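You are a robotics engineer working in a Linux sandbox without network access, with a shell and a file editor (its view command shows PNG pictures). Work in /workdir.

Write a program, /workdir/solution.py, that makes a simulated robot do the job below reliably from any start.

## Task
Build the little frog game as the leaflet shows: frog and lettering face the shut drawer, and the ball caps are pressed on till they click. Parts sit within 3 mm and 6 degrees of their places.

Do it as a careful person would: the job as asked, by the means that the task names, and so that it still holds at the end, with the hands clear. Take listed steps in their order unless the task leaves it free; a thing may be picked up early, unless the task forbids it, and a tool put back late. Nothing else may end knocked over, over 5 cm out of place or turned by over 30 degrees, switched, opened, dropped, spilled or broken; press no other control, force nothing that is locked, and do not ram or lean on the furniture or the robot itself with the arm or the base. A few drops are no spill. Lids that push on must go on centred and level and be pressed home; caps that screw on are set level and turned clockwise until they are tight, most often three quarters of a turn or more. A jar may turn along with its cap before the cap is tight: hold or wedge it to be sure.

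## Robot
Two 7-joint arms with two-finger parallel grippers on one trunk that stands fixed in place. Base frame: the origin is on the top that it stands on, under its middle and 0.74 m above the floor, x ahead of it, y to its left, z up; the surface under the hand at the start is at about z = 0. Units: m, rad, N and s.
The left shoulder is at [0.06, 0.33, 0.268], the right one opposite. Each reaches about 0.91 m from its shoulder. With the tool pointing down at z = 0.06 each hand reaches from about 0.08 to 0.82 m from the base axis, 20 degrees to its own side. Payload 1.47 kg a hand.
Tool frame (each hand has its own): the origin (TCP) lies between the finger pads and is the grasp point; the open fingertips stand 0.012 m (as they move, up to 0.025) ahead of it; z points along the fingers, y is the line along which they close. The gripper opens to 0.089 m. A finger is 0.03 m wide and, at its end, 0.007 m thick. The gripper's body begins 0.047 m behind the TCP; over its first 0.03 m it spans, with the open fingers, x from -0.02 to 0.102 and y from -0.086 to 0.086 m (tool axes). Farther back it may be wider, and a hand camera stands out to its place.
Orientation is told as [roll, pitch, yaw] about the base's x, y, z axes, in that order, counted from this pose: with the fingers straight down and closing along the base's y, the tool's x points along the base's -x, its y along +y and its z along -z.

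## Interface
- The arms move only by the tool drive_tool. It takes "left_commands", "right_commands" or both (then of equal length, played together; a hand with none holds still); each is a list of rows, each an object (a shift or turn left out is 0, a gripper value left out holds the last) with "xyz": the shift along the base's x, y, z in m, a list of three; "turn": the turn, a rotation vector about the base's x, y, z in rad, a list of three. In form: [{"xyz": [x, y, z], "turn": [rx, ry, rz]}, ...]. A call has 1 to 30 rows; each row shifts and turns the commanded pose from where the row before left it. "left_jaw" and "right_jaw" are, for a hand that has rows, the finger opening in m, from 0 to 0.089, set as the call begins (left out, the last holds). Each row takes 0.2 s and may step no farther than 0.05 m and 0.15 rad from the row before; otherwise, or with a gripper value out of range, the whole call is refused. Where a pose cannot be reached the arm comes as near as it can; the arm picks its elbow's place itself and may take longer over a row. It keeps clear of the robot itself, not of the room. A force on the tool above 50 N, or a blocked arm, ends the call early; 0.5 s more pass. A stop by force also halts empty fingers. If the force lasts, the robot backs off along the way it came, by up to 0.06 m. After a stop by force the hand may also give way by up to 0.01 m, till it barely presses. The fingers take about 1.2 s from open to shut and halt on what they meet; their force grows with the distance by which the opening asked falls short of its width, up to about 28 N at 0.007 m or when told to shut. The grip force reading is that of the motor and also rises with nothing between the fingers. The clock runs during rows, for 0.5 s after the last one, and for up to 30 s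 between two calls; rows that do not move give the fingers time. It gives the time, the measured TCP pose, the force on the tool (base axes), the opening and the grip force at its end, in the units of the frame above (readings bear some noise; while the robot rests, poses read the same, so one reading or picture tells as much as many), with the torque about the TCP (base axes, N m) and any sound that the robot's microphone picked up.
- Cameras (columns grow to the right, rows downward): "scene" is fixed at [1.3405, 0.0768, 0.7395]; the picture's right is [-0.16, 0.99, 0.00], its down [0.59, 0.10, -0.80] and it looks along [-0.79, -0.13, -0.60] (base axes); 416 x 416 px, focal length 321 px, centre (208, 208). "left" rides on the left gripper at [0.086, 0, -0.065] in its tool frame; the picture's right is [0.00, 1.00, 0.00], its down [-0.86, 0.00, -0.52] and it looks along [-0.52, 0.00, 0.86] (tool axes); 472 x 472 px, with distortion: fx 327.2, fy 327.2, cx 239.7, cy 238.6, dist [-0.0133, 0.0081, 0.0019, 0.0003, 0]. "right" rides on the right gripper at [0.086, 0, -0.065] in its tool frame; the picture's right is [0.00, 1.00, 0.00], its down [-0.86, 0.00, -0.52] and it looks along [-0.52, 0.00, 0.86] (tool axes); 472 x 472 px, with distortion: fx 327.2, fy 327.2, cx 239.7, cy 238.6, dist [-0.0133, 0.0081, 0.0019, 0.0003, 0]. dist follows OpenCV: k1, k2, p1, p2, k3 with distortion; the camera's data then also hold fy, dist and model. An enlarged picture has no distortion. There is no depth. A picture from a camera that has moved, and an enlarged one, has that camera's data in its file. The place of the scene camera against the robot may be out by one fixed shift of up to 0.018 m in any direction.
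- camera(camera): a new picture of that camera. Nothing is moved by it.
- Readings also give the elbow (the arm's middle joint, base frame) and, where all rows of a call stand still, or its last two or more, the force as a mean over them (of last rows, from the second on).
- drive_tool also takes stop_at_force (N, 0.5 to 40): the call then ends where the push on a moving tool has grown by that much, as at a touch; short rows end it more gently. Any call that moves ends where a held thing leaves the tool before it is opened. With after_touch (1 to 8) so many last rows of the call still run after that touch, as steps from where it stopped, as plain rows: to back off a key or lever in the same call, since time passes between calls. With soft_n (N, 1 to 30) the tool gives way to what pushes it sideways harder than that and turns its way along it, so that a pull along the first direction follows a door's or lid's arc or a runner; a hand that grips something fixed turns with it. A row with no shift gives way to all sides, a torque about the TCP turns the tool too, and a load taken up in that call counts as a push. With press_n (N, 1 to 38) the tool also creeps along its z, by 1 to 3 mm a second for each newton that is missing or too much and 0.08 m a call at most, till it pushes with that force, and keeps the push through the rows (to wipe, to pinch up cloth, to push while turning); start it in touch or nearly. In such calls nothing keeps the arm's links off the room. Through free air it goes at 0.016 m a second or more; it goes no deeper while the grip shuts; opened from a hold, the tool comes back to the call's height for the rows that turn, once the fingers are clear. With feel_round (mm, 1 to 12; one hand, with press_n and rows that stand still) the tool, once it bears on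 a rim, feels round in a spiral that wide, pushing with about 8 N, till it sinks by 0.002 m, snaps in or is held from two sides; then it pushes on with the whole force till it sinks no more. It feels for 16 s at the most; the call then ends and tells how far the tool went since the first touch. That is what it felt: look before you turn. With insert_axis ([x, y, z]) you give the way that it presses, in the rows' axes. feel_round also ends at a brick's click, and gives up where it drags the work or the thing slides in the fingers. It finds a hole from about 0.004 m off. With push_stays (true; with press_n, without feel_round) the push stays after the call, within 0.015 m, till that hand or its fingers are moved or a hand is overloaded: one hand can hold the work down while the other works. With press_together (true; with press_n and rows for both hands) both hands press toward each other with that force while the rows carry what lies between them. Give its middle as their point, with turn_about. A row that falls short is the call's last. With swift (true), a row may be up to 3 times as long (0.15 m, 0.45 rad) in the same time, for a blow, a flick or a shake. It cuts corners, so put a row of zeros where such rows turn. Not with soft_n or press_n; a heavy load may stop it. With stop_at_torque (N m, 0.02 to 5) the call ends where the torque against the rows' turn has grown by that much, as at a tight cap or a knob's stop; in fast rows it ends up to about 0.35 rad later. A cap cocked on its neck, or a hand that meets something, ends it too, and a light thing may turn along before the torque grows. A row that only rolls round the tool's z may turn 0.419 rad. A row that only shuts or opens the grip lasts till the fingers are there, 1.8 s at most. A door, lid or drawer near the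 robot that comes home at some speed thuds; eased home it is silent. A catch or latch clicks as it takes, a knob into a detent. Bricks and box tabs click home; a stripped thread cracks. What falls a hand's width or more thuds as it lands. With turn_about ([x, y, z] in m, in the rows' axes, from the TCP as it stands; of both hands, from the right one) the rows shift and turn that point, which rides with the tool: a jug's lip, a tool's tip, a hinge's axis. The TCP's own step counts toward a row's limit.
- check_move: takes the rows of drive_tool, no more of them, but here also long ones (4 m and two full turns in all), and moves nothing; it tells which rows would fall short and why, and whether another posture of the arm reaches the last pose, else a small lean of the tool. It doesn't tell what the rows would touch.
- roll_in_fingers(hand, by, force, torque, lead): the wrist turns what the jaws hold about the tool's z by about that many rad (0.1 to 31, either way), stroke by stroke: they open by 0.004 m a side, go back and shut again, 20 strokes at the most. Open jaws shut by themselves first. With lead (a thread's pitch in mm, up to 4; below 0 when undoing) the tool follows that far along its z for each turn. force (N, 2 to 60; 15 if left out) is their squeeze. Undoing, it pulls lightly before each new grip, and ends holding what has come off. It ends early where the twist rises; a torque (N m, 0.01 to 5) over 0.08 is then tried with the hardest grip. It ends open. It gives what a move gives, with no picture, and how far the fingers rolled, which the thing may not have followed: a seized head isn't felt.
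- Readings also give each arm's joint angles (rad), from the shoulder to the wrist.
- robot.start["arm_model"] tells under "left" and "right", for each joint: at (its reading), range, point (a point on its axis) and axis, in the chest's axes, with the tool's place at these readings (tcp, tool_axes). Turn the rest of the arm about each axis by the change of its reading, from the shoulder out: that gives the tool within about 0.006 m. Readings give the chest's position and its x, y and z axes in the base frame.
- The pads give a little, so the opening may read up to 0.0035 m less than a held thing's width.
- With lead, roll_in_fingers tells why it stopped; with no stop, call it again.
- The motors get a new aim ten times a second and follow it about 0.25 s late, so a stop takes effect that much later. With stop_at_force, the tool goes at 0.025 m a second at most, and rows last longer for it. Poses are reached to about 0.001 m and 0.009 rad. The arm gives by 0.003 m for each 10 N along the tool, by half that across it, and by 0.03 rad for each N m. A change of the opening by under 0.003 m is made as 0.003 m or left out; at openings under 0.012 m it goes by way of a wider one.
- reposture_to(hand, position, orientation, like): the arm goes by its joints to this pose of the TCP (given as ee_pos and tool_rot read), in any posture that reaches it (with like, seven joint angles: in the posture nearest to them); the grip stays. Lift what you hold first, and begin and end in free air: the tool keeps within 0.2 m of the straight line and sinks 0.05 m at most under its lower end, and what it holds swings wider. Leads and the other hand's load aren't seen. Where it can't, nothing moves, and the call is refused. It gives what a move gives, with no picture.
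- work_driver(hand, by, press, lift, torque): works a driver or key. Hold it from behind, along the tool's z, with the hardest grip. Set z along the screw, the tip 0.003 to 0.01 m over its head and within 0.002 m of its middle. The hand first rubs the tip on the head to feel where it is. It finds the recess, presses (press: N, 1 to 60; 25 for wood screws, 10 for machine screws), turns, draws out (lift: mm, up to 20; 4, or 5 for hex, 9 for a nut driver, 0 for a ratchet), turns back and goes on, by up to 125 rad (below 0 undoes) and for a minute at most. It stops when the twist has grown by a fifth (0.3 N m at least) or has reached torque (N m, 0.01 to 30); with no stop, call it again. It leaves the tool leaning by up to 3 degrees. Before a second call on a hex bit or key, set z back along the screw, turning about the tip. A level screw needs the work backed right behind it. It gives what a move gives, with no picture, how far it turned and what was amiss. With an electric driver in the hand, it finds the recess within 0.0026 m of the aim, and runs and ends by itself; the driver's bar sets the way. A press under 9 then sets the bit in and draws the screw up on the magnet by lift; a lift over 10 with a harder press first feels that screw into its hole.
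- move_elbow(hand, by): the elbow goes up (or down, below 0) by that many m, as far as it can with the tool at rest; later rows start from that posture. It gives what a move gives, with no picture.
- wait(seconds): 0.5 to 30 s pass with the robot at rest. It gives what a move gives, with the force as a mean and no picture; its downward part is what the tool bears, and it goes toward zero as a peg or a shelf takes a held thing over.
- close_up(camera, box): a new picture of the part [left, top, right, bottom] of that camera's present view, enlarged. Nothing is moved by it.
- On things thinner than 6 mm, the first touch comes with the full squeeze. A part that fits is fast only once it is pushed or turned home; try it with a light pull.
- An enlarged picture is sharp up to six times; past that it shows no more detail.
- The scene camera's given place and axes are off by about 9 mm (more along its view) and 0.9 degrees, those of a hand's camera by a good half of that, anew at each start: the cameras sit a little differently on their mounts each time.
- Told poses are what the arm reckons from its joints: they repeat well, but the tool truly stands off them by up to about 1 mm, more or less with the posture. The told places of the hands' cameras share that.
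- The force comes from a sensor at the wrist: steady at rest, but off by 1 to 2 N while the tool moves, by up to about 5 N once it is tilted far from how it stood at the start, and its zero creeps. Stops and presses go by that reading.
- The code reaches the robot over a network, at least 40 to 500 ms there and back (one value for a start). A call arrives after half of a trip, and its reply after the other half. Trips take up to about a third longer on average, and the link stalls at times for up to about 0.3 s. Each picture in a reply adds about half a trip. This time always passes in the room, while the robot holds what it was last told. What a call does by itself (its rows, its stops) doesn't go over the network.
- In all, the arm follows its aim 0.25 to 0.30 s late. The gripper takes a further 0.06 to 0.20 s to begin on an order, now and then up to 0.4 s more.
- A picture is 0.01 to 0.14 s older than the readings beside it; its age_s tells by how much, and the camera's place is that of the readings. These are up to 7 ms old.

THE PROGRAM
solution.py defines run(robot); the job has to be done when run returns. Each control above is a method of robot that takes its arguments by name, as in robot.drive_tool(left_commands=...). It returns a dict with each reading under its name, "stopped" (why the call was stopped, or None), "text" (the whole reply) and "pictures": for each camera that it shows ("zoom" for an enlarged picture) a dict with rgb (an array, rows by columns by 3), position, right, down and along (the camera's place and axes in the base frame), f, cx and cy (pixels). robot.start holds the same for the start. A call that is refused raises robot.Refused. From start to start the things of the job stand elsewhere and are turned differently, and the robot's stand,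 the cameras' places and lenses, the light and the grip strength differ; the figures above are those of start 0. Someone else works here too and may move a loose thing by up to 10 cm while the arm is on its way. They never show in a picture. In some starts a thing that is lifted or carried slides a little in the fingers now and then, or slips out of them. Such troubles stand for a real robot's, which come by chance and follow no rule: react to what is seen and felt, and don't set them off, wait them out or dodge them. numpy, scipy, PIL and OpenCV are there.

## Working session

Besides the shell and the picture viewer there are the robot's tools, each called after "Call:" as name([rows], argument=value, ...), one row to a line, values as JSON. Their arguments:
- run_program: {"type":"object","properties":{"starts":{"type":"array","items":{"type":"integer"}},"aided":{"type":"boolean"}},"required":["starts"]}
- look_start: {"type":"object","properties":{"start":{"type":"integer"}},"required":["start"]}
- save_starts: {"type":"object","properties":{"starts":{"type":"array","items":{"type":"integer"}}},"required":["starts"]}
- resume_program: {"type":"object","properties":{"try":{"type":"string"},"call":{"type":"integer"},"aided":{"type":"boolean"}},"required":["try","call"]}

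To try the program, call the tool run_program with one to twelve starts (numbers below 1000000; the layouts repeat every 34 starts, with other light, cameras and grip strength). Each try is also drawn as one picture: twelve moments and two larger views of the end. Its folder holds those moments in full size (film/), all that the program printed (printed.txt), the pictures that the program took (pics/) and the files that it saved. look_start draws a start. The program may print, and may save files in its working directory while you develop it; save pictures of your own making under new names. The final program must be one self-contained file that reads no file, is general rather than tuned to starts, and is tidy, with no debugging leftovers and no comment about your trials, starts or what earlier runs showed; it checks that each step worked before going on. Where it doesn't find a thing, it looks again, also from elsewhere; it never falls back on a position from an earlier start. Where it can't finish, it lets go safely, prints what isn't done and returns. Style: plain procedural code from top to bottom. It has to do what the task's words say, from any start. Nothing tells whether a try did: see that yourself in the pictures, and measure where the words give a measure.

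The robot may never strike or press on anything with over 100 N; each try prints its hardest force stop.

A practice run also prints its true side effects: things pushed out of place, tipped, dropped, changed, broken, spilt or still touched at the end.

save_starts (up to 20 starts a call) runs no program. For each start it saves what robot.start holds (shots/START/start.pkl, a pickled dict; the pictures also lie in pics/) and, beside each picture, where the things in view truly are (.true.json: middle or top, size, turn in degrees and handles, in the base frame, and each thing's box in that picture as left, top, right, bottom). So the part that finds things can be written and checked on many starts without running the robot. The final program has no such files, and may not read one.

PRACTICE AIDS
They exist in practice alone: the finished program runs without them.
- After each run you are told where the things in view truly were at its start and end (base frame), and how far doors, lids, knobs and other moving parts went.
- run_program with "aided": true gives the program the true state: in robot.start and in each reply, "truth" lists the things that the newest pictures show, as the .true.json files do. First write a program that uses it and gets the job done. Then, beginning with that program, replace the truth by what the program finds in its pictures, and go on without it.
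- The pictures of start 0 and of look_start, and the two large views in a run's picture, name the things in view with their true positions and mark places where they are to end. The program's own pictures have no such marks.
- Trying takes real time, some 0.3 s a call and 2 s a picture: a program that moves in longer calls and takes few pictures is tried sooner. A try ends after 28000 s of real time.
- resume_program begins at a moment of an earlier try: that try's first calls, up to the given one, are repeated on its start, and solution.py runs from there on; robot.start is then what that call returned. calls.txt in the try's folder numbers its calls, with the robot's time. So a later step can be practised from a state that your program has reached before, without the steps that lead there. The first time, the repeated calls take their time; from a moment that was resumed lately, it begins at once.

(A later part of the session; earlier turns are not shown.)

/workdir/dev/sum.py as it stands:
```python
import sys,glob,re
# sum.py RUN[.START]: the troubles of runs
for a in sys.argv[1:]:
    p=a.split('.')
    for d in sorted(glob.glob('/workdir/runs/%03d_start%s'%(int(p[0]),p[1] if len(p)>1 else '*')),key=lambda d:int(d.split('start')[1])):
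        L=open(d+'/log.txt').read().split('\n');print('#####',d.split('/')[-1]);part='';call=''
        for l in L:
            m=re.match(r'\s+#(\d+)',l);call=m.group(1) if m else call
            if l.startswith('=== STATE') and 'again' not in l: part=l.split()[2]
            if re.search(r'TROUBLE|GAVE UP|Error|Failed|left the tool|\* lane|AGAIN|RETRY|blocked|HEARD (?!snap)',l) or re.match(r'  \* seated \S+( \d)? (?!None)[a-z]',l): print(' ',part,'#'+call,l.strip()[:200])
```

```bash
cd /workdir; python dev/sum.py 42 | grep -v "lane\|examined" | uniq | cut -c1-140
```

```text
##### 042_start300
  post1 #116 #116 304s drive 2 {'right_jaw': 0.024} [ 521.6 -111.6  206.8] F [0.1 0.  0.1] w 24.5 j [-0.1  0.5]   HEARD thud
  post1 #119 * TROUBLE DROPPED
  post1 #121 * AGAIN post 1
  post1 #274 * TROUBLE the post 1 was not found again
  post1 #292 * AGAIN drawer
  post1 #295 * AGAIN found drawer [ 773.5 -197.8   -0.1   -0.    -0.    72.8] moved [0.6 1.4]
  post1 #295 * AGAIN post 1
  post1 #444 * TROUBLE the post 1 was not found again
  post1 #444 * AGAIN post 1
  post1 #600 * TROUBLE the post 1 was not found again
  post1 #601 * GAVE UP post 1 the post 1 was not found again [(array([498., -80.,  83.]), 89.0, 0), (array([332., 127.,  30.]), 135.0, 0)]
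  wheel #642 * AGAIN wheel
  wheel #652 * AGAIN found wheel [ 530.2 -124.5   71.7   35.6  -16.9   73.7] moved [-2.7 -2.5]
  wheel #652 * TROUBLE the wheel isn't in its place
  wheel #656 * AGAIN wheel
  wheel #667 * AGAIN found wheel [ 531.  -125.2   72.    14.7  -32.9   66.4] moved [ 0.8 -0.7]
  wheel #682 * AGAIN wheel
  wheel #692 * AGAIN found wheel [ 540.5 -390.6   13.     0.2   -0.1  123.2] moved [-1.7  1.3]
  wheel #715 * AGAIN wheel
  wheel #725 * AGAIN found wheel [ 529.9 -125.2   73.    32.1   -3.6   75. ] moved [-2.9 -3.4]
  wheel #725 * TROUBLE the wheel isn't in its place
  wheel #729 * AGAIN wheel
  wheel #739 * AGAIN found wheel [ 530.8 -125.1   71.9   10.9  -35.5   65.6] moved [0.9 0.1]
  wheel #754 * AGAIN wheel
  wheel #764 * AGAIN found wheel [ 539.1 -388.4   13.5    0.    -0.   120. ] moved [-2.2  3.5]
  wheel #788 * AGAIN wheel
  wheel #798 * AGAIN found wheel [ 532.1 -125.4   72.    20.3  -29.3   71.2] moved [-0.5 -3.6]
  wheel #798 * TROUBLE the wheel isn't in its place
  wheel #825 * AGAIN wheel
  wheel #836 * AGAIN found wheel [ 529.2 -124.7   71.1   32.7  -17.5   73. ] moved [-3.5 -2.9]
  wheel #836 * TROUBLE the wheel isn't in its place
  wheel #840 * AGAIN wheel
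  wheel #850 * AGAIN found wheel [ 530.9 -124.8   72.3   17.1  -31.3   66.9] moved [ 1.6 -0.2]
  wheel #863 * AGAIN wheel
  wheel #873 * AGAIN found wheel [ 556.2 -395.4   13.7   -0.    -0.1  168.9] moved [13.4 -4. ]
  wheel #898 * TROUBLE the wheel isn't in its place
  wheel #925 * TROUBLE the wheel isn't in its place
  wheel #948 * AGAIN wheel
  wheel #967 * AGAIN found wheel [ 532.3 -121.3   67.9   -1.2    3.7   -4.5] moved [-2.9 -1.2]
  wheel #967 * TROUBLE the wheel isn't in its place
  wheel #970 * AGAIN wheel
  wheel #989 * AGAIN found wheel [ 530.8 -123.2   67.8   -9.    12.6   -9.3] moved [-1.5 -1.9]
  wheel #992 * AGAIN wheel
  wheel #1011 * AGAIN found wheel [ 531.3 -120.9   68.8    0.2   13.3   -7.8] moved [0.5 2.3]
  wheel #1020 * AGAIN wheel
  wheel #1039 * AGAIN found wheel [ 532.1 -123.3   70.7   -0.6    4.2   -4. ] moved [27.4 27.6]
  wheel #1042 * AGAIN wheel
  wheel #1061 * AGAIN found wheel [ 532.3 -123.4   70.9   -0.9    4.4   -3.7] moved [ 0.2 -0. ]
  wheel #1074 * AGAIN wheel
  wheel #1084 * AGAIN found wheel [ 522.5 -357.7   13.6   -0.1   -0.   106.7] moved [ 3.3 11.5]
  wheel #1110 * AGAIN wheel
  wheel #1120 * AGAIN found wheel [ 533.  -122.8   71.2   33.8  -18.1   74.9] moved [-2.  -2.7]
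  wheel #1120 * TROUBLE the wheel isn't in its place
  wheel #1123 * AGAIN wheel
  wheel #1133 * AGAIN found wheel [ 534.4 -123.8   71.9   16.7  -31.9   69. ] moved [ 1.4 -1. ]
  wheel #1147 * AGAIN wheel
  wheel #1157 * AGAIN found wheel [ 502.8 -365.4   13.3    0.1    0.1   -5.9] moved [-14.8   4. ]
  wheel #1182 * TROUBLE the wheel isn't in its place
  wheel #1213 * AGAIN wheel
  wheel #1234 * AGAIN found wheel [ 533.6 -123.4   71.4  -14.3   -4.5  136.1] moved [-2.1 -3.6]
  wheel #1234 * TROUBLE the wheel isn't in its place
  wheel #1237 * AGAIN wheel
  wheel #1256 * AGAIN found wheel [ 533.2 -123.2   72.1  -15.4   -3.5  134.4] moved [-0.4  0.2]
  wheel #1259 * AGAIN wheel
  wheel #1279 * AGAIN found wheel [ 533.3 -123.5   72.4    3.4  -11.9  -44.1] moved [ 0.  -0.3]
  wheel #1282 * AGAIN wheel
  wheel #1293 * AGAIN found wheel [ 533.5 -122.    71.3   33.   -18.9   74.9] moved [0.2 1.5]
  wheel #1296 * AGAIN wheel
  wheel #1306 * AGAIN found wheel [ 534.7 -123.3   72.2   16.9  -31.8   69.2] moved [ 1.2 -1.3]
  wheel #1320 * AGAIN wheel
  wheel #1330 * AGAIN found wheel [ 502.8 -364.5   13.3    0.1    0.1   -6.7] moved [-14.3   4. ]
  wheel #1355 * TROUBLE the wheel isn't in its place
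  wheel #1379 * TROUBLE the wheel isn't in its place
  wheel #1380 * GAVE UP wheel the wheel isn't in its place [(array([ 533., -123.,   72.]), -106.0, 34)]
  cap2 #1479 #1479 3867s drive 22  [ 745.7 -356.7   96. ] F [ 2.1 -0.6  2.2] w 0.0 j [0.2 1.8] stopped in row 6 (right hand): the held thing
  cap2 #1483 * TROUBLE DROPPED
  cap2 #1485 * AGAIN cap 2
  cap2 #1496 * AGAIN found cap 2 [ 527.6 -124.1   90.4  140.5   66.9   63.7] moved [ -1.8 -97.9]
  cap2 #1499 * AGAIN cap 2
  cap2 #1509 * AGAIN found cap 2 [ 527.4 -124.2   90.6  137.8   68.3   63.6] moved [-0.1 -0.1]
  cap2 #1513 * AGAIN cap 2
  cap2 #1523 * AGAIN found cap 2 [ 527.3 -124.    90.2  138.5   68.3   62.7] moved [-0.2  0.2]
  cap2 #1527 * AGAIN cap 2
  cap2 #1537 * AGAIN found cap 2 [ 527.3 -124.3   90.3  126.9   81.2   59.2] moved [ 0.1 -0.3]
  cap2 #1541 * AGAIN cap 2
  cap2 #1553 * AGAIN found cap 2 [ 527.3 -123.9   90.1  112.7   93.9   54.6] moved [-0.   0.4]
  cap2 #1557 * AGAIN cap 2
  cap2 #1569 * AGAIN found cap 2 [ 527.3 -123.9   90.5   77.7  116.9   41.4] moved [0. 0.]
  cap2 #1572 * AGAIN cap 2
  cap2 #1583 * AGAIN found cap 2 [ 527.3 -123.9   90.4   29.5  132.2   21.4] moved [ 0. -0.]
  cap2 #1583 * TROUBLE the hand could not get at the cap 2
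  cap2 #1587 * AGAIN cap 2
  cap2 #1597 * AGAIN found cap 2 [ 527.3 -124.1   90.2    3.1  133.5   10.5] moved [-0.1 -0.2]
  cap2 #1612 * AGAIN cap 2
  cap2 #1634 * AGAIN found cap 2 [ 668.7 -377.9   12.1  120.9  -18.2  120.7] moved [140.5 -17.7]
##### 042_start301
  drawer #69 * TROUBLE the drawer has no way in as it is held
  drawer #75 * TROUBLE there is no place for the drawer
  drawer #77 IndexError: list index out of range
##### 042_start302
  frog #81 #81 229s drive 2 {'right_jaw': 0.0579} [ 425.3 -343.7  174.3] F [0.4 0.4 0.1] w 57.8 j [-0.4  2.5]   HEARD thud
  frog #84 * TROUBLE DROPPED
  frog #86 * AGAIN frog
  frog #100 * AGAIN found frog [ 362.  -350.6   24.8   41.8   89.6  -35.2] moved [-59.1  -3.8]
  frog #109 #109 294s drive 11  [ 467.4 -356.1  148.1] F [ 0.1  0.1 -0.1] w 24.4 j [-0.2 -0.6] stopped in row 6 (right hand): the held thing
  frog #109 * TROUBLE the hand was stopped in row 6 (right hand): the held thing left the tool; the commanded pose is now the measured one
  frog #111 * AGAIN frog
  frog #121 * AGAIN found frog [ 458.3 -412.6   40.    82.5  138.4  -69.6] moved [  2.7 -86.6]
  frog #134 * AGAIN frog
  frog #144 * AGAIN found frog [ 621.8 -278.1   40.3 -105.1 -123.7   70. ] moved [0.5 5.4]
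  frog #156 * AGAIN frog
  frog #166 * AGAIN found frog [ 623.1 -277.3   40.1 -104.7 -124.1   70.1] moved [-1.9  8.3]
  frog #178 * AGAIN frog
  frog #188 * AGAIN found frog [ 622.5 -277.3   40.2 -104.1 -125.1   70.3] moved [-3.8  7.7]
  frog #204 * AGAIN frog
  frog #214 * AGAIN found frog [ 601.7 -301.5   40.1  -99.8   88.4   -6. ] moved [ 9.5 -9.8]
  frog #214 * TROUBLE no grasp was found for the frog
  frog #232 * AGAIN frog
  frog #243 * AGAIN found frog [ 613.7 -321.6   25.6  -72.5  -76.4  -66.1] moved [-0.1  0.6]
  cap2 #449 #449 1233s drive 2 {'right_jaw': 0.0368} [ 313.6 -177.1  261.4] F [1.  0.6 1.9] w 37.0 j [0.4 2.1]   HEARD thud, thud
  cap2 #452 * TROUBLE DROPPED
  cap2 #454 * AGAIN cap 2
  cap2 #478 * AGAIN found cap 2 [  36.8 -474.9   12.8  -77.2  -62.3  -71. ] moved [-283.7 -293.9]
  cap2 #533 * TROUBLE the cap 2 has no way in as it is held
  cap2 #540 * TROUBLE there is no place for the cap 2
  cap2 #549 * AGAIN cap 2
  cap2 #561 * AGAIN found cap 2 [ 553.8 -371.9   13.2   -4.7  -90.9   -3.9] moved [-0.3 -0.1]
  cap2 #599 * TROUBLE the cap 2 has no way in as it is held
  cap2 #606 * TROUBLE there is no place for the cap 2
  cap2 #615 * AGAIN cap 2
  cap2 #625 * AGAIN found cap 2 [ 555.1 -374.8   13.5   -3.9  -91.    -4.4] moved [ 0.  -3.1]
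  cap2 #651 * TROUBLE the cap 2 has no way in as it is held
##### 042_start303
  drawer #29 * AGAIN drawer
  drawer #33 * AGAIN found drawer [ 752.6 -301.6    0.2   -0.     0.  -138.3] moved [ 61.2 -73.9]
  post1 #128 * TROUBLE DROPPED
  post1 #130 * AGAIN post 1
  post1 #140 * AGAIN found post 1 [ 307.7  109.9   38.8 -174.3   43.7   -0.4] moved [-98.2  -4. ]
  post1 #153 * AGAIN post 1
  post1 #164 * AGAIN found post 1 [ 515.3 -349.5   38.8 -124.   130.2   -0.2] moved [ 5.  -0.1]
  post1 #176 * AGAIN post 1
  post1 #186 * AGAIN found post 1 [ 511.3 -349.7   38.9 -124.6  129.6   -0.3] moved [0.4 0.4]
  post1 #198 * AGAIN post 1
  post1 #208 * AGAIN found post 1 [ 510.8 -349.4   38.7 -124.7  129.5   -0.2] moved [0.7 0.3]
  post1 #220 * AGAIN post 1
  post1 #230 * AGAIN found post 1 [ 518.6 -350.5   38.9 -124.   130.3   -0.3] moved [11.8 -0.3]
  post1 #230 * TROUBLE no grasp was found for the post 1
  post1 #243 * AGAIN post 1
  post1 #253 * AGAIN found post 1 [ 510.6 -349.9   39.4   -3.1 -179.9   -0. ] moved [0.8 0.4]
  post1 #266 * AGAIN post 1
  post1 #277 * AGAIN found post 1 [ 511.5 -350.2   38.5  130.   124.3    0.3] moved [0.3 0.4]
  post1 #289 * AGAIN post 1
  post1 #299 * AGAIN found post 1 [ 511.2 -349.3   38.9  130.1  124.2    0.2] moved [ 0.7 -0.1]
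  post1 #311 * AGAIN post 1
  post1 #321 * AGAIN found post 1 [ 510.5 -349.9   38.8  129.9  124.4    0.3] moved [0.6 0.2]
  post1 #321 * TROUBLE no grasp was found for the post 1
  post1 #334 * AGAIN post 1
  post1 #344 * AGAIN found post 1 [ 511.  -349.4   39.1 -179.9    2.5    0.1] moved [0.8 0.4]
  post1 #357 * AGAIN post 1
  post1 #369 * AGAIN found post 1 [ 503.9 -349.5   38.8 -124.4  129.8   -0.3] moved [-10.1   0.5]
  post1 #384 * AGAIN post 1
  post1 #395 * AGAIN found post 1 [ 512.  -349.6   39.    -2.8 -179.9   -0.1] moved [ 1.4 -0.2]
  post1 #407 * AGAIN post 1
  post1 #417 * AGAIN found post 1 [ 511.3 -349.7   39.2   -3.4 -179.9    0. ] moved [0.8 0.3]
  post1 #417 * TROUBLE no grasp was found for the post 1
  post1 #432 * AGAIN post 1
  post1 #444 * AGAIN found post 1 [ 510.4 -349.2   39.  -124.2  130.1   -0.1] moved [0.4 0.2]
  post1 #459 * AGAIN post 1
  post1 #469 * AGAIN found post 1 [ 511.6 -350.2   39.1 -179.9    3.9    0.1] moved [1.  0.5]
  post1 #481 * AGAIN post 1
  post1 #491 * AGAIN found post 1 [ 511.5 -349.5   39.  -179.9    4.4    0.1] moved [0.5 0.1]
  post1 #507 * AGAIN post 1
  post1 #518 * AGAIN found post 1 [ 511.  -349.7   39.1 -123.8  130.4   -0.2] moved [1.8 0.1]
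  post1 #518 * TROUBLE no grasp was found for the post 1
  post1 #531 * AGAIN post 1
  post1 #541 * AGAIN found post 1 [ 510.1 -350.    38.9 -124.   130.3   -0.2] moved [-0.6  0.2]
  post1 #554 * AGAIN post 1
  post1 #564 * AGAIN found post 1 [ 511.6 -349.1   38.8 -124.2  130.    -0.3] moved [ 1.1 -0. ]
  post1 #577 * AGAIN post 1
  post1 #587 * AGAIN found post 1 [ 508.9 -349.6   39.1 -124.1  130.2   -0.2] moved [-0.8 -0.1]
  post1 #601 * AGAIN post 1
  post1 #612 * AGAIN found post 1 [ 512.6 -350.    39.  -124.2  130.1   -0.2] moved [ 1.5 -0.1]
  post1 #612 * TROUBLE no grasp was found for the post 1
  post1 #627 * AGAIN post 1
  post1 #637 * AGAIN found post 1 [ 513.7 -349.6   38.6 -124.4  130.1   -0.3] moved [3.5 0.1]
  post1 #653 * AGAIN post 1
  post1 #663 * AGAIN found post 1 [ 511.1 -349.7   38.9 -124.2  130.1   -0.3] moved [1.3 0.2]
  post1 #676 * AGAIN post 1
  post1 #686 * AGAIN found post 1 [ 510.7 -349.7   39.1  -83.6  159.2    0. ] moved [0.8 0.3]
  post1 #698 * AGAIN post 1
  post1 #709 * AGAIN found post 1 [ 510.  -350.1   39.3  -82.5  159.8    0.1] moved [0.5 0.2]
  post1 #709 * TROUBLE no grasp was found for the post 1
  post1 #722 * AGAIN post 1
  post1 #734 * AGAIN found post 1 [ 511.  -350.    39.1  -80.8  160.8    0.2] moved [0.7 0.1]
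  post1 #750 * AGAIN post 1
  post1 #761 * AGAIN found post 1 [ 510.2 -349.7   38.8  177.1   32.1    0.3] moved [0.9 0.4]
  post1 #773 * AGAIN post 1
  post1 #785 * AGAIN found post 1 [ 511.5 -350.5   39.1 -178.   -26.2   -0.2] moved [0.5 0.4]
  post1 #798 * AGAIN post 1
  post1 #809 * AGAIN found post 1 [ 511.1 -349.1   38.6  166.2  -68.9    0.1] moved [0.5 0.3]
  post1 #809 * TROUBLE no grasp was found for the post 1
  post1 #824 * AGAIN post 1
  post1 #836 * AGAIN found post 1 [ 510.3 -349.7   38.8 -174.7  -42.8   -0.1] moved [1.3 0.1]
  post1 #852 * AGAIN post 1
  post1 #862 * AGAIN found post 1 [ 511.5 -349.8   38.9   53.1  172.    -0.1] moved [1.2 0.6]
  post1 #875 * AGAIN post 1
  post1 #887 * AGAIN found post 1 [ 510.1 -349.4   39.3  -35.2  176.4    0.2] moved [ 0.8 -0.2]
  post1 #900 * AGAIN post 1
  post1 #913 * AGAIN found post 1 [ 510.7 -350.1   38.9  -31.8  177.     0.1] moved [ 0.7 -0. ]
  post1 #913 * TROUBLE no grasp was found for the post 1
  post1 #927 * AGAIN post 1
  post1 #939 * AGAIN found post 1 [ 510.9 -349.9   39.3  168.4  -63.5   -0. ] moved [1.3 0.2]
  post1 #952 * AGAIN post 1
  post1 #964 * AGAIN found post 1 [ 511.3 -350.1   39.1  174.2  -44.7    0.3] moved [0.9 0. ]
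  post1 #977 * AGAIN post 1
  post1 #987 * AGAIN found post 1 [ 505.4 -349.8   38.8  -18.9  178.9    0.3] moved [-9.4  0.6]
  post1 #1000 * AGAIN post 1
  post1 #1010 * AGAIN found post 1 [ 510.4 -350.6   39.    54.   171.6   -0.1] moved [-0.2  0.1]
  post1 #1010 * TROUBLE no grasp was found for the post 1
  post1 #1022 * AGAIN post 1
  post1 #1032 * AGAIN found post 1 [ 511.2 -350.2   39.   -57.6 -170.5    0.2] moved [0.6 0.2]
  post1 #1045 * AGAIN post 1
  post1 #1055 * AGAIN found post 1 [ 517.5 -351.3   39.4  -27.3  177.8    0.1] moved [10.7 -0.9]
  post1 #1068 * AGAIN post 1
  post1 #1078 * AGAIN found post 1 [ 545.8 -352.1    8.1   68.2  -71.4  -71.1] moved [28.1 -1.4]
  post1 #1092 * TROUBLE no grasp was found for the post 1
  cap2 #1252 * TROUBLE DROPPED
  cap2 #1254 * AGAIN cap 2
  cap2 #1276 * AGAIN found cap 2 [ 434.3 -165.5   88.9  163.9   -6.9   44.8] moved [ 21.2 -68.3]
  cap2 #1279 * AGAIN cap 2
  cap2 #1300 * AGAIN found cap 2 [ 441.2 -186.9   47.8  -44.3  -29.6 -108. ] moved [  7.  -21.5]
  cap2 #1303 * AGAIN cap 2
  cap2 #1324 * AGAIN found cap 2 [ 437.5 -181.8   48.1  -42.   -27.8 -143.2] moved [-3.8  5.2]
  cap2 #1337 * TROUBLE the hand could not get at the cap 2
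  cap2 #1356 * AGAIN drawer
  cap2 #1359 * AGAIN found drawer [579.9 185.2   0.2   0.   -0.  149.1] moved [-0.7 -0.3]
  cap2 #1359 * AGAIN cap 2
  cap2 #1379 * AGAIN found cap 2 [ 434.4 -165.4   87.6  164.5  -27.3   49.1] moved [-103.8 -274.1]
  cap2 #1382 * AGAIN cap 2
  cap2 #1405 * AGAIN found cap 2 [ 438.4 -183.8   48.6  -43.7  -23.8 -117.8] moved [  4.  -18.4]
  cap2 #1408 * AGAIN cap 2
  cap2 #1429 * AGAIN found cap 2 [ 437.7 -182.6   48.1  -41.3  -31.3 -141. ] moved [-0.7  1.3]
  cap2 #1439 * AGAIN cap 2
  cap2 #1455 * AGAIN found cap 2 [ 429.2 -186.    70.5 -118.3  -48.3  -93.6] moved [-17.4 -25.1]
  cap2 #1455 * TROUBLE there is no way to move the cap 2
  cap2 #1456 * GAVE UP cap 2 there is no way to move the cap 2 [(array([ 460., -228.,  186.]), -74.0, 0), (array([ 441., -173.,   67.]), 117
< truncated lines 249-556 >
...ap 2
  cap2 #1424 * AGAIN found cap 2 [606.9 -87.5  32.5 157.4 -44.  -31.5] moved [0.6 0.6]
  cap2 #1432 * AGAIN cap 2
  cap2 #1460 * AGAIN found cap 2 [ 606.8  -87.1   32.7  110.3 -111.5  -14.8] moved [-0.9  0.8]
  cap2 #1460 * TROUBLE the hand could not get at the cap 2
  cap2 #1465 * AGAIN cap 2
  cap2 #1493 * AGAIN found cap 2 [ 606.7  -87.4   33.2   93.9 -125.6  -11.2] moved [-0.9  0.3]
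  cap2 #1496 * AGAIN cap 2
  cap2 #1526 * AGAIN found cap 2 [ 606.4  -87.7   33.7  119.  -105.6  -16.5] moved [-0.3 -0.3]
  cap2 #1529 * AGAIN cap 2
  cap2 #1559 * AGAIN found cap 2 [ 606.3  -88.3   33.5  106.8 -117.7  -15.9] moved [-0.1 -0.6]
  cap2 #1562 * AGAIN cap 2
  cap2 #1591 * AGAIN found cap 2 [ 606.3  -88.1   33.6   86.3 -132.7   -9.9] moved [0.  0.2]
  cap2 #1594 * AGAIN cap 2
  cap2 #1623 * AGAIN found cap 2 [ 606.8  -87.1   32.5   90.4 -126.5   -8.9] moved [0.4 0.9]
  cap2 #1623 * TROUBLE the hand could not get at the cap 2
  cap2 #1626 * AGAIN cap 2
  cap2 #1654 * AGAIN found cap 2 [ 606.8  -87.1   32.1   73.1 -135.7   -5.2] moved [0.  0.1]
  cap2 #1657 * AGAIN cap 2
  cap2 #1686 * AGAIN found cap 2 [ 606.6  -87.8   33.5    9.3 -157.1    7.1] moved [-0.2 -0.7]
  cap2 #1689 * AGAIN cap 2
  cap2 #1719 * AGAIN found cap 2 [ 606.8  -87.2   33.1  -20.7 -156.    15.8] moved [0.2 0.6]
  cap2 #1722 * AGAIN cap 2
  cap2 #1749 * AGAIN found cap 2 [ 606.5  -87.9   33.5   -5.5 -157.    10.1] moved [-0.3 -0.7]
  cap2 #1752 * AGAIN cap 2
  cap2 #1782 * AGAIN found cap 2 [ 606.7  -87.2   32.7   -2.6 -156.3   12.2] moved [0.2 0.7]
  cap2 #1785 * AGAIN cap 2
  cap2 #1813 * AGAIN found cap 2 [ 606.6  -87.6   33.3   22.  -155.     6.3] moved [-0.1 -0.3]
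  cap2 #1813 * TROUBLE the hand could not get at the cap 2
  cap2 #1816 * AGAIN cap 2
  cap2 #1843 * AGAIN found cap 2 [ 606.7  -87.4   33.    13.5 -155.4    7.6] moved [0.2 0.2]
  cap2 #1846 * AGAIN cap 2
  cap2 #1875 * AGAIN found cap 2 [ 606.6  -87.8   33.4   10.3 -156.8    7.1] moved [-0.1 -0.4]
  cap2 #1878 * AGAIN cap 2
  cap2 #1907 * AGAIN found cap 2 [ 606.2  -87.8   33.1  -21.6 -157.1   13.3] moved [-0.4 -0. ]
  cap2 #1910 * AGAIN cap 2
  cap2 #1938 * AGAIN found cap 2 [ 606.5  -87.8   33.8   -8.4 -158.    11. ] moved [0.3 0. ]
  cap2 #1941 * AGAIN cap 2
  cap2 #1969 * AGAIN found cap 2 [ 606.9  -87.2   33.1  -27.1 -155.4   16.3] moved [0.4 0.5]
  cap2 #1972 * AGAIN cap 2
  cap2 #1999 * AGAIN found cap 2 [ 606.5  -87.8   32.8  -32.3 -155.    15.8] moved [-0.4 -0.5]
  cap2 #1999 * TROUBLE the hand could not get at the cap 2
  cap2 #2000 * GAVE UP cap 2 the hand could not get at the cap 2 [(array([488.,  78.,  30.]), -81.0, 177), (array([354., -38., 186.]), -172.
##### 042_start310
  frog #116 * TROUBLE DROPPED
  frog #119 #119 282s drive 10  [406.8 -51.2 135.3] F [-0.1  0.8 -0.1] w 0.0 j [0.4 2.2] stopped in row 10 (right hand): the held thing left
  frog #119 * TROUBLE the hand was stopped in row 10 (right hand): the held thing left the tool; the commanded pose is now the measured one
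  frog #121 * AGAIN frog
  frog #131 * AGAIN found frog [408.9 -61.4  64.1   7.6 -15.4  50.2] moved [  2.9 -11.4]
  cap1 #315 #315 729s drive 2 {'right_jaw': 0.036} [ 302.  -165.5  245.3] F [-2.4  0.1 -1.8] w 36.5 j [0.7 0.8]   HEARD thud
  cap1 #318 * TROUBLE DROPPED
  cap1 #320 * AGAIN cap 1
  cap1 #330 * AGAIN found cap 1 [ 380.7 -177.9   12.1   49.6  -79.4   50.7] moved [81.8 12.9]
##### 042_start311
  post2 #222 * TROUBLE DROPPED
  post2 #224 * AGAIN post 2
  post2 #235 * AGAIN found post 2 [ 374.   208.    22.2 -125.6  -53.5  -78. ] moved [ 3.8 59.6]
  post2 #238 * AGAIN post 2
  post2 #249 * AGAIN found post 2 [ 374.   208.    22.4 -125.7  -53.   -77.8] moved [0. 0.]
  post2 #252 * AGAIN post 2
  post2 #262 * AGAIN found post 2 [ 374.   208.    21.9 -125.7  -52.6  -77.7] moved [-0.  -0.1]
  post2 #265 * AGAIN post 2
  post2 #275 * AGAIN found post 2 [ 374.2  208.1   21.9 -125.6  -53.8  -78.2] moved [0.2 0.1]
  post2 #278 * AGAIN post 2
  post2 #288 * AGAIN found post 2 [ 374.1  207.6   22.3 -125.6  -52.9  -77.7] moved [-0.1 -0.5]
  post2 #292 * AGAIN post 2
  post2 #305 * AGAIN found post 2 [ 374.3  208.    22.5 -125.6  -53.   -77.9] moved [0.1 0.5]
  post2 #309 * AGAIN post 2
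  post2 #321 * AGAIN found post 2 [ 374.   208.1   22.  -125.8  -53.7  -78.1] moved [-0.3  0. ]
  post2 #321 * TROUBLE the hand could not get at the post 2
  post2 #324 * AGAIN post 2
  post2 #337 * AGAIN found post 2 [ 374.2  207.9   22.3 -125.7  -53.1  -77.9] moved [ 0.2 -0.1]
  post2 #340 * AGAIN post 2
  post2 #351 * AGAIN found post 2 [ 374.1  208.2   22.7 -125.6  -53.9  -78.2] moved [-0.1  0.3]
  post2 #355 * AGAIN post 2
  post2 #368 * AGAIN found post 2 [ 374.1  208.2   23.  -125.7  -54.   -78.1] moved [-0. -0.]
  post2 #371 * AGAIN post 2
  post2 #382 * AGAIN found post 2 [ 374.2  208.    22.2 -125.5  -53.6  -78.1] moved [ 0.2 -0.2]
  post2 #386 * AGAIN post 2
  post2 #399 * AGAIN found post 2 [ 374.3  208.1   22.4 -125.9  -53.1  -77.7] moved [0.1 0. ]
  post2 #402 * AGAIN post 2
  post2 #413 * AGAIN found post 2 [ 374.   208.2   22.2 -125.8  -53.2  -77.6] moved [-0.3  0.1]
  post2 #413 * TROUBLE the hand could not get at the post 2
  post2 #417 * AGAIN post 2
  post2 #430 * AGAIN found post 2 [ 374.4  208.    22.  -125.6  -53.5  -78.1] moved [ 0.3 -0.2]
  post2 #433 * AGAIN post 2
  post2 #444 * AGAIN found post 2 [ 374.2  208.    22.3 -125.7  -53.2  -77.9] moved [-0.2 -0. ]
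  post2 #449 * AGAIN post 2
  post2 #461 * AGAIN found post 2 [ 374.1  207.8   22.6 -125.7  -52.8  -77.8] moved [-0.1 -0.2]
  post2 #464 * AGAIN post 2
  post2 #476 * AGAIN found post 2 [ 374.   208.1   22.9 -125.7  -53.2  -77.9] moved [-0.   0.3]
  post2 #480 * AGAIN post 2
  post2 #492 * AGAIN found post 2 [ 374.1  208.    22.9 -125.8  -53.4  -77.8] moved [ 0.  -0.2]
  post2 #495 * AGAIN post 2
  post2 #506 * AGAIN found post 2 [ 374.3  208.    22.5 -125.7  -53.8  -78.1] moved [0.3 0. ]
  post2 #506 * TROUBLE the hand could not get at the post 2
  post2 #509 * AGAIN post 2
  post2 #522 * AGAIN found post 2 [ 374.3  207.8   22.3 -125.8  -52.8  -77.6] moved [-0.1 -0.2]
  post2 #525 * AGAIN post 2
  post2 #536 * AGAIN found post 2 [ 374.   208.2   22.3 -125.8  -52.8  -77.8] moved [-0.2  0.4]
  post2 #540 * AGAIN post 2
  post2 #553 * AGAIN found post 2 [ 374.   208.2   22.3 -125.8  -53.6  -78. ] moved [-0. -0.]
  post2 #556 * AGAIN post 2
  post2 #567 * AGAIN found post 2 [ 374.3  207.8   21.7 -125.7  -53.1  -77.9] moved [ 0.3 -0.4]
  post2 #572 * AGAIN post 2
  post2 #584 * AGAIN found post 2 [ 374.2  208.    22.4 -125.7  -52.9  -77.8] moved [-0.1  0.2]
  post2 #587 * AGAIN post 2
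  post2 #598 * AGAIN found post 2 [ 374.1  207.7   23.  -125.8  -52.9  -77.7] moved [-0.1 -0.3]
  post2 #598 * TROUBLE the hand could not get at the post 2
  post2 #602 * AGAIN post 2
  post2 #614 * AGAIN found post 2 [ 374.2  208.1   22.1 -125.6  -53.2  -77.9] moved [0.  0.3]
  post2 #617 * AGAIN post 2
  post2 #628 * AGAIN found post 2 [ 374.1  208.    22.  -125.7  -53.2  -77.9] moved [-0.  -0.1]
  post2 #631 * AGAIN post 2
  post2 #748 * TROUBLE the post 2 was not found again
  post2 #766 * AGAIN drawer
  post2 #769 * AGAIN found drawer [628.6 150.6   0.2   0.   -0.  137.4] moved [-0.5  0.1]
  post2 #769 * AGAIN post 2
  post2 #779 * AGAIN found post 2 [ 373.8  208.1   22.9 -125.6  -53.1  -77.9] moved [-197.   121.3]
  post2 #782 * AGAIN post 2
  post2 #793 * AGAIN found post 2 [ 374.1  207.8   22.5 -125.7  -53.7  -78. ] moved [ 0.3 -0.3]
  post2 #798 * AGAIN post 2
  post2 #810 * AGAIN found post 2 [ 374.   207.9   21.6 -125.7  -53.1  -77.9] moved [-0.1  0.1]
  post2 #813 * AGAIN post 2
  post2 #824 * AGAIN found post 2 [ 374.2  208.1   22.3 -125.8  -52.6  -77.6] moved [0.2 0.2]
  post2 #828 * AGAIN post 2
  post2 #841 * AGAIN found post 2 [ 374.2  208.2   22.  -125.8  -52.8  -77.6] moved [0.  0.2]
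  post2 #844 * AGAIN post 2
  post2 #854 * AGAIN found post 2 [ 374.1  208.1   21.7 -125.6  -53.4  -78. ] moved [-0.1 -0.1]
  post2 #859 * AGAIN post 2
  post2 #871 * AGAIN found post 2 [ 374.   207.7   22.2 -125.7  -53.6  -77.9] moved [-0.1 -0.5]
  post2 #871 * TROUBLE the hand could not get at the post 2
  post2 #874 * AGAIN post 2
  post2 #885 * AGAIN found post 2 [ 374.3  208.2   22.6 -125.8  -52.8  -77.9] moved [0.3 0.5]
  post2 #889 * AGAIN post 2
  post2 #901 * AGAIN found post 2 [ 374.   208.1   22.3 -125.5  -54.1  -78.4] moved [-0.3 -0.1]
  post2 #904 * AGAIN post 2
  post2 #915 * AGAIN found post 2 [ 373.9  208.    22.1 -125.8  -53.1  -77.8] moved [-0.1 -0.1]
  post2 #918 * AGAIN post 2
  post2 #931 * AGAIN found post 2 [ 374.1  208.    22.6 -125.8  -53.1  -77.8] moved [0.2 0. ]
  post2 #934 * AGAIN post 2
  post2 #945 * AGAIN found post 2 [ 374.2  208.2   22.4 -125.6  -53.2  -78. ] moved [0.1 0.2]
  post2 #949 * AGAIN post 2
  post2 #962 * AGAIN found post 2 [ 374.4  207.9   21.9 -125.8  -53.2  -77.9] moved [ 0.2 -0.2]
  post2 #962 * TROUBLE the hand could not get at the post 2
  post2 #965 * AGAIN post 2
  post2 #976 * AGAIN found post 2 [ 374.3  207.9   22.  -125.8  -53.   -77.6] moved [-0. -0.]
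  post2 #980 * AGAIN post 2
  post2 #993 * AGAIN found post 2 [ 374.3  208.    22.4 -125.6  -53.8  -78.1] moved [-0.1  0.1]
  post2 #996 * AGAIN post 2
  post2 #1006 * AGAIN found post 2 [ 373.9  207.9   22.2 -125.8  -52.7  -77.6] moved [-0.4 -0.1]
  post2 #1010 * AGAIN post 2
  post2 #1023 * AGAIN found post 2 [ 374.   208.    22.2 -125.8  -53.   -77.8] moved [0.2 0.1]
  post2 #1026 * AGAIN post 2
  post2 #1037 * AGAIN found post 2 [ 374.4  207.9   22.2 -125.6  -53.4  -77.9] moved [ 0.3 -0.2]
  post2 #1041 * AGAIN post 2
  post2 #1054 * AGAIN found post 2 [ 374.2  208.    22.7 -125.6  -53.3  -77.9] moved [-0.2  0.2]
  post2 #1054 * TROUBLE the hand could not get at the post 2
  post2 #1057 * AGAIN post 2
  post2 #1067 * AGAIN found post 2 [ 373.8  207.8   22.2 -125.7  -52.6  -77.8] moved [-0.3 -0.2]
  post2 #1071 * AGAIN post 2
  post2 #1084 * AGAIN found post 2 [ 374.3  208.    21.8 -125.7  -52.6  -77.7] moved [0.5 0.2]
  post2 #1087 * AGAIN post 2
  post2 #1098 * AGAIN found post 2 [ 374.2  207.6   22.4 -125.9  -53.9  -78. ] moved [-0.1 -0.4]
  post2 #1102 * AGAIN post 2
  post2 #1114 * AGAIN found post 2 [ 374.2  208.    22.3 -125.6  -54.   -78.1] moved [0.1 0.4]
  post2 #1117 * AGAIN post 2
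  post2 #1128 * AGAIN found post 2 [ 374.4  208.2   22.4 -125.9  -52.7  -77.7] moved [0.1 0.1]
  post2 #1133 * AGAIN post 2
  post2 #1145 * AGAIN found post 2 [ 374.6  208.3   22.9 -125.8  -52.7  -77.6] moved [0.2 0.1]
  post2 #1145 * TROUBLE the hand could not get at the post 2
  post2 #1148 * AGAIN post 2
  post2 #1159 * AGAIN found post 2 [ 374.   208.    21.2 -125.5  -53.9  -78.3] moved [-0.6 -0.3]
  post2 #1163 * AGAIN post 2
  post2 #1176 * AGAIN found post 2 [ 374.3  207.9   22.1 -125.8  -53.1  -77.8] moved [ 0.3 -0.1]
  post2 #1179 * AGAIN post 2
  post2 #1189 * AGAIN found post 2 [ 374.1  207.9   22.1 -125.6  -52.7  -77.8] moved [-0.3 -0. ]
  post2 #1194 * AGAIN post 2
  post2 #1206 * AGAIN found post 2 [ 374.   208.    22.4 -125.7  -53.6  -78. ] moved [-0.1  0.1]
  post2 #1209 * AGAIN post 2
  post2 #1220 * AGAIN found post 2 [ 374.1  208.1   21.9 -125.6  -53.4  -78. ] moved [0.1 0.1]
  post2 #1224 * AGAIN post 2
  post2 #1236 * AGAIN found post 2 [ 374.4  207.9   22.4 -125.6  -53.9  -78.1] moved [ 0.2 -0.2]
  post2 #1236 * TROUBLE the hand could not get at the post 2
  post2 #1239 * AGAIN post 2
  post2 #1251 * AGAIN found post 2 [ 373.7  208.1   23.4 -125.8  -53.2  -77.8] moved [-0.6  0.2]
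  post2 #1256 * AGAIN post 2
  post2 #1268 * AGAIN found post 2 [ 374.3  207.9   22.8 -125.7  -53.1  -78. ] moved [ 0.6 -0.2]
  post2 #1271 * AGAIN post 2
  post2 #1282 * AGAIN found post 2 [ 374.1  208.    21.6 -125.6  -54.1  -78.3] moved [-0.2  0.1]
  post2 #1286 * AGAIN post 2
  post2 #1298 * AGAIN found post 2 [ 374.1  208.1   21.9 -125.6  -53.7  -78.2] moved [-0.   0.1]
  post2 #1301 * AGAIN post 2
  post2 #1312 * AGAIN found post 2 [ 374.3  208.    22.  -125.8  -52.6  -77.5] moved [ 0.2 -0.1]
  post2 #1315 * AGAIN post 2
  post2 #1328 * AGAIN found post 2 [ 374.   208.    23.4 -125.9  -53.4  -77.8] moved [-0.3 -0. ]
  post2 #1328 * TROUBLE the hand could not get at the post 2
  post2 #1329 * GAVE UP post 2 the hand could not get at the post 2 [(array([476., -52.,  72.]), 137.0, 0), (array([385., 218.,  17.]), 45.0
  wheel #1353 * AGAIN wheel
  wheel #1363 * AGAIN found wheel [452.6 -32.5  71.3 -43.5   7.4 134.9] moved [-3.4  1.9]
  wheel #1363 * TROUBLE the wheel isn't in its place
  wheel #1377 * AGAIN wheel
  wheel #1387 * AGAIN found wheel [ 598.1 -309.7   12.9   -0.    -0.     2.2] moved [14.3 -0.1]
  wheel #1421 * AGAIN wheel
  wheel #1431 * AGAIN found wheel [452.7 -32.3  71.2 -43.2   8.5 135. ] moved [-3.5  2.3]
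  wheel #1431 * TROUBLE the wheel isn't in its place
  wheel #1445 * AGAIN wheel
  wheel #1455 * AGAIN found wheel [ 597.8 -307.9   13.2   -0.    -0.1    4.8] moved [13.9  1.5]
  wheel #1482 * TROUBLE the wheel isn't in its place
  wheel #1508 * TROUBLE the wheel isn't in its place
  wheel #1532 * TROUBLE the wheel isn't in its place
  wheel #1566 * AGAIN wheel
  wheel #1576 * AGAIN found wheel [453.4 -32.3  71.5 -44.2   6.3 134.9] moved [-2.5  2.6]
  wheel #1576 * TROUBLE the wheel isn't in its place
  wheel #1590 * AGAIN wheel
  wheel #1600 * AGAIN found wheel [ 598.7 -312.8   13.5   -0.    -0.1   -1.3] moved [14.8 -3.3]
  wheel #1608 #1608 3649s drive 29  [ 572.4 -185.9  108.8] F [-1.  -0.1  0.9] w 0.0 j [ 0.4 -0.4] stopped in row 12 (right hand): the held t
  wheel #1608 * TROUBLE the hand was stopped in row 12 (right hand): the held thing left the tool; the commanded pose is now the measured on
  wheel #1610 * AGAIN wheel
  wheel #1620 * AGAIN found wheel [ 633.4 -386.8   13.     0.     0.2   17.3] moved [  73.7 -188.7]
  wheel #1659 * TROUBLE the wheel isn't in its place
  wheel #1673 * AGAIN wheel
  wheel #1683 * AGAIN found wheel [ 539.3 -310.9   13.3   -0.     0.    22.3] moved [-25.8  -1.2]
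  wheel #1692 #1692 3852s drive 30  [ 537.6 -258.2   89.3] F [-0.6 -0.2  1.2] w 0.0 j [0.5 2.1] stopped in row 14 (right hand): the held thi
  wheel #1692 * TROUBLE the hand was stopped in row 14 (right hand): the held thing left the tool; the commanded pose is now the measured on
  wheel #1694 * AGAIN wheel
  wheel #1706 * AGAIN found wheel [ 491.9 -234.2   13.1    0.1    0.1   21.7] moved [-45.2  18.5]
  wheel #1734 * TROUBLE the wheel isn't in its place
  wheel #1747 * AGAIN wheel
  wheel #1757 * AGAIN found wheel [ 554.5 -318.1   13.2   -0.     0.2   54.9] moved [-4.2 -8.5]
  wheel #1783 * TROUBLE the wheel isn't in its place
  wheel #1807 * TROUBLE the wheel isn't in its place
  wheel #1808 * GAVE UP wheel the wheel isn't in its place [(array([454., -33.,  72.]), -42.0, 146)]
  cap2 #1895 * TROUBLE DROPPED
  cap2 #1897 * AGAIN cap 2
  cap2 #1908 * AGAIN found cap 2 [ 789.6 -297.5   -0.6    0.1    0.   135.5] moved [15.4  1.7]
```

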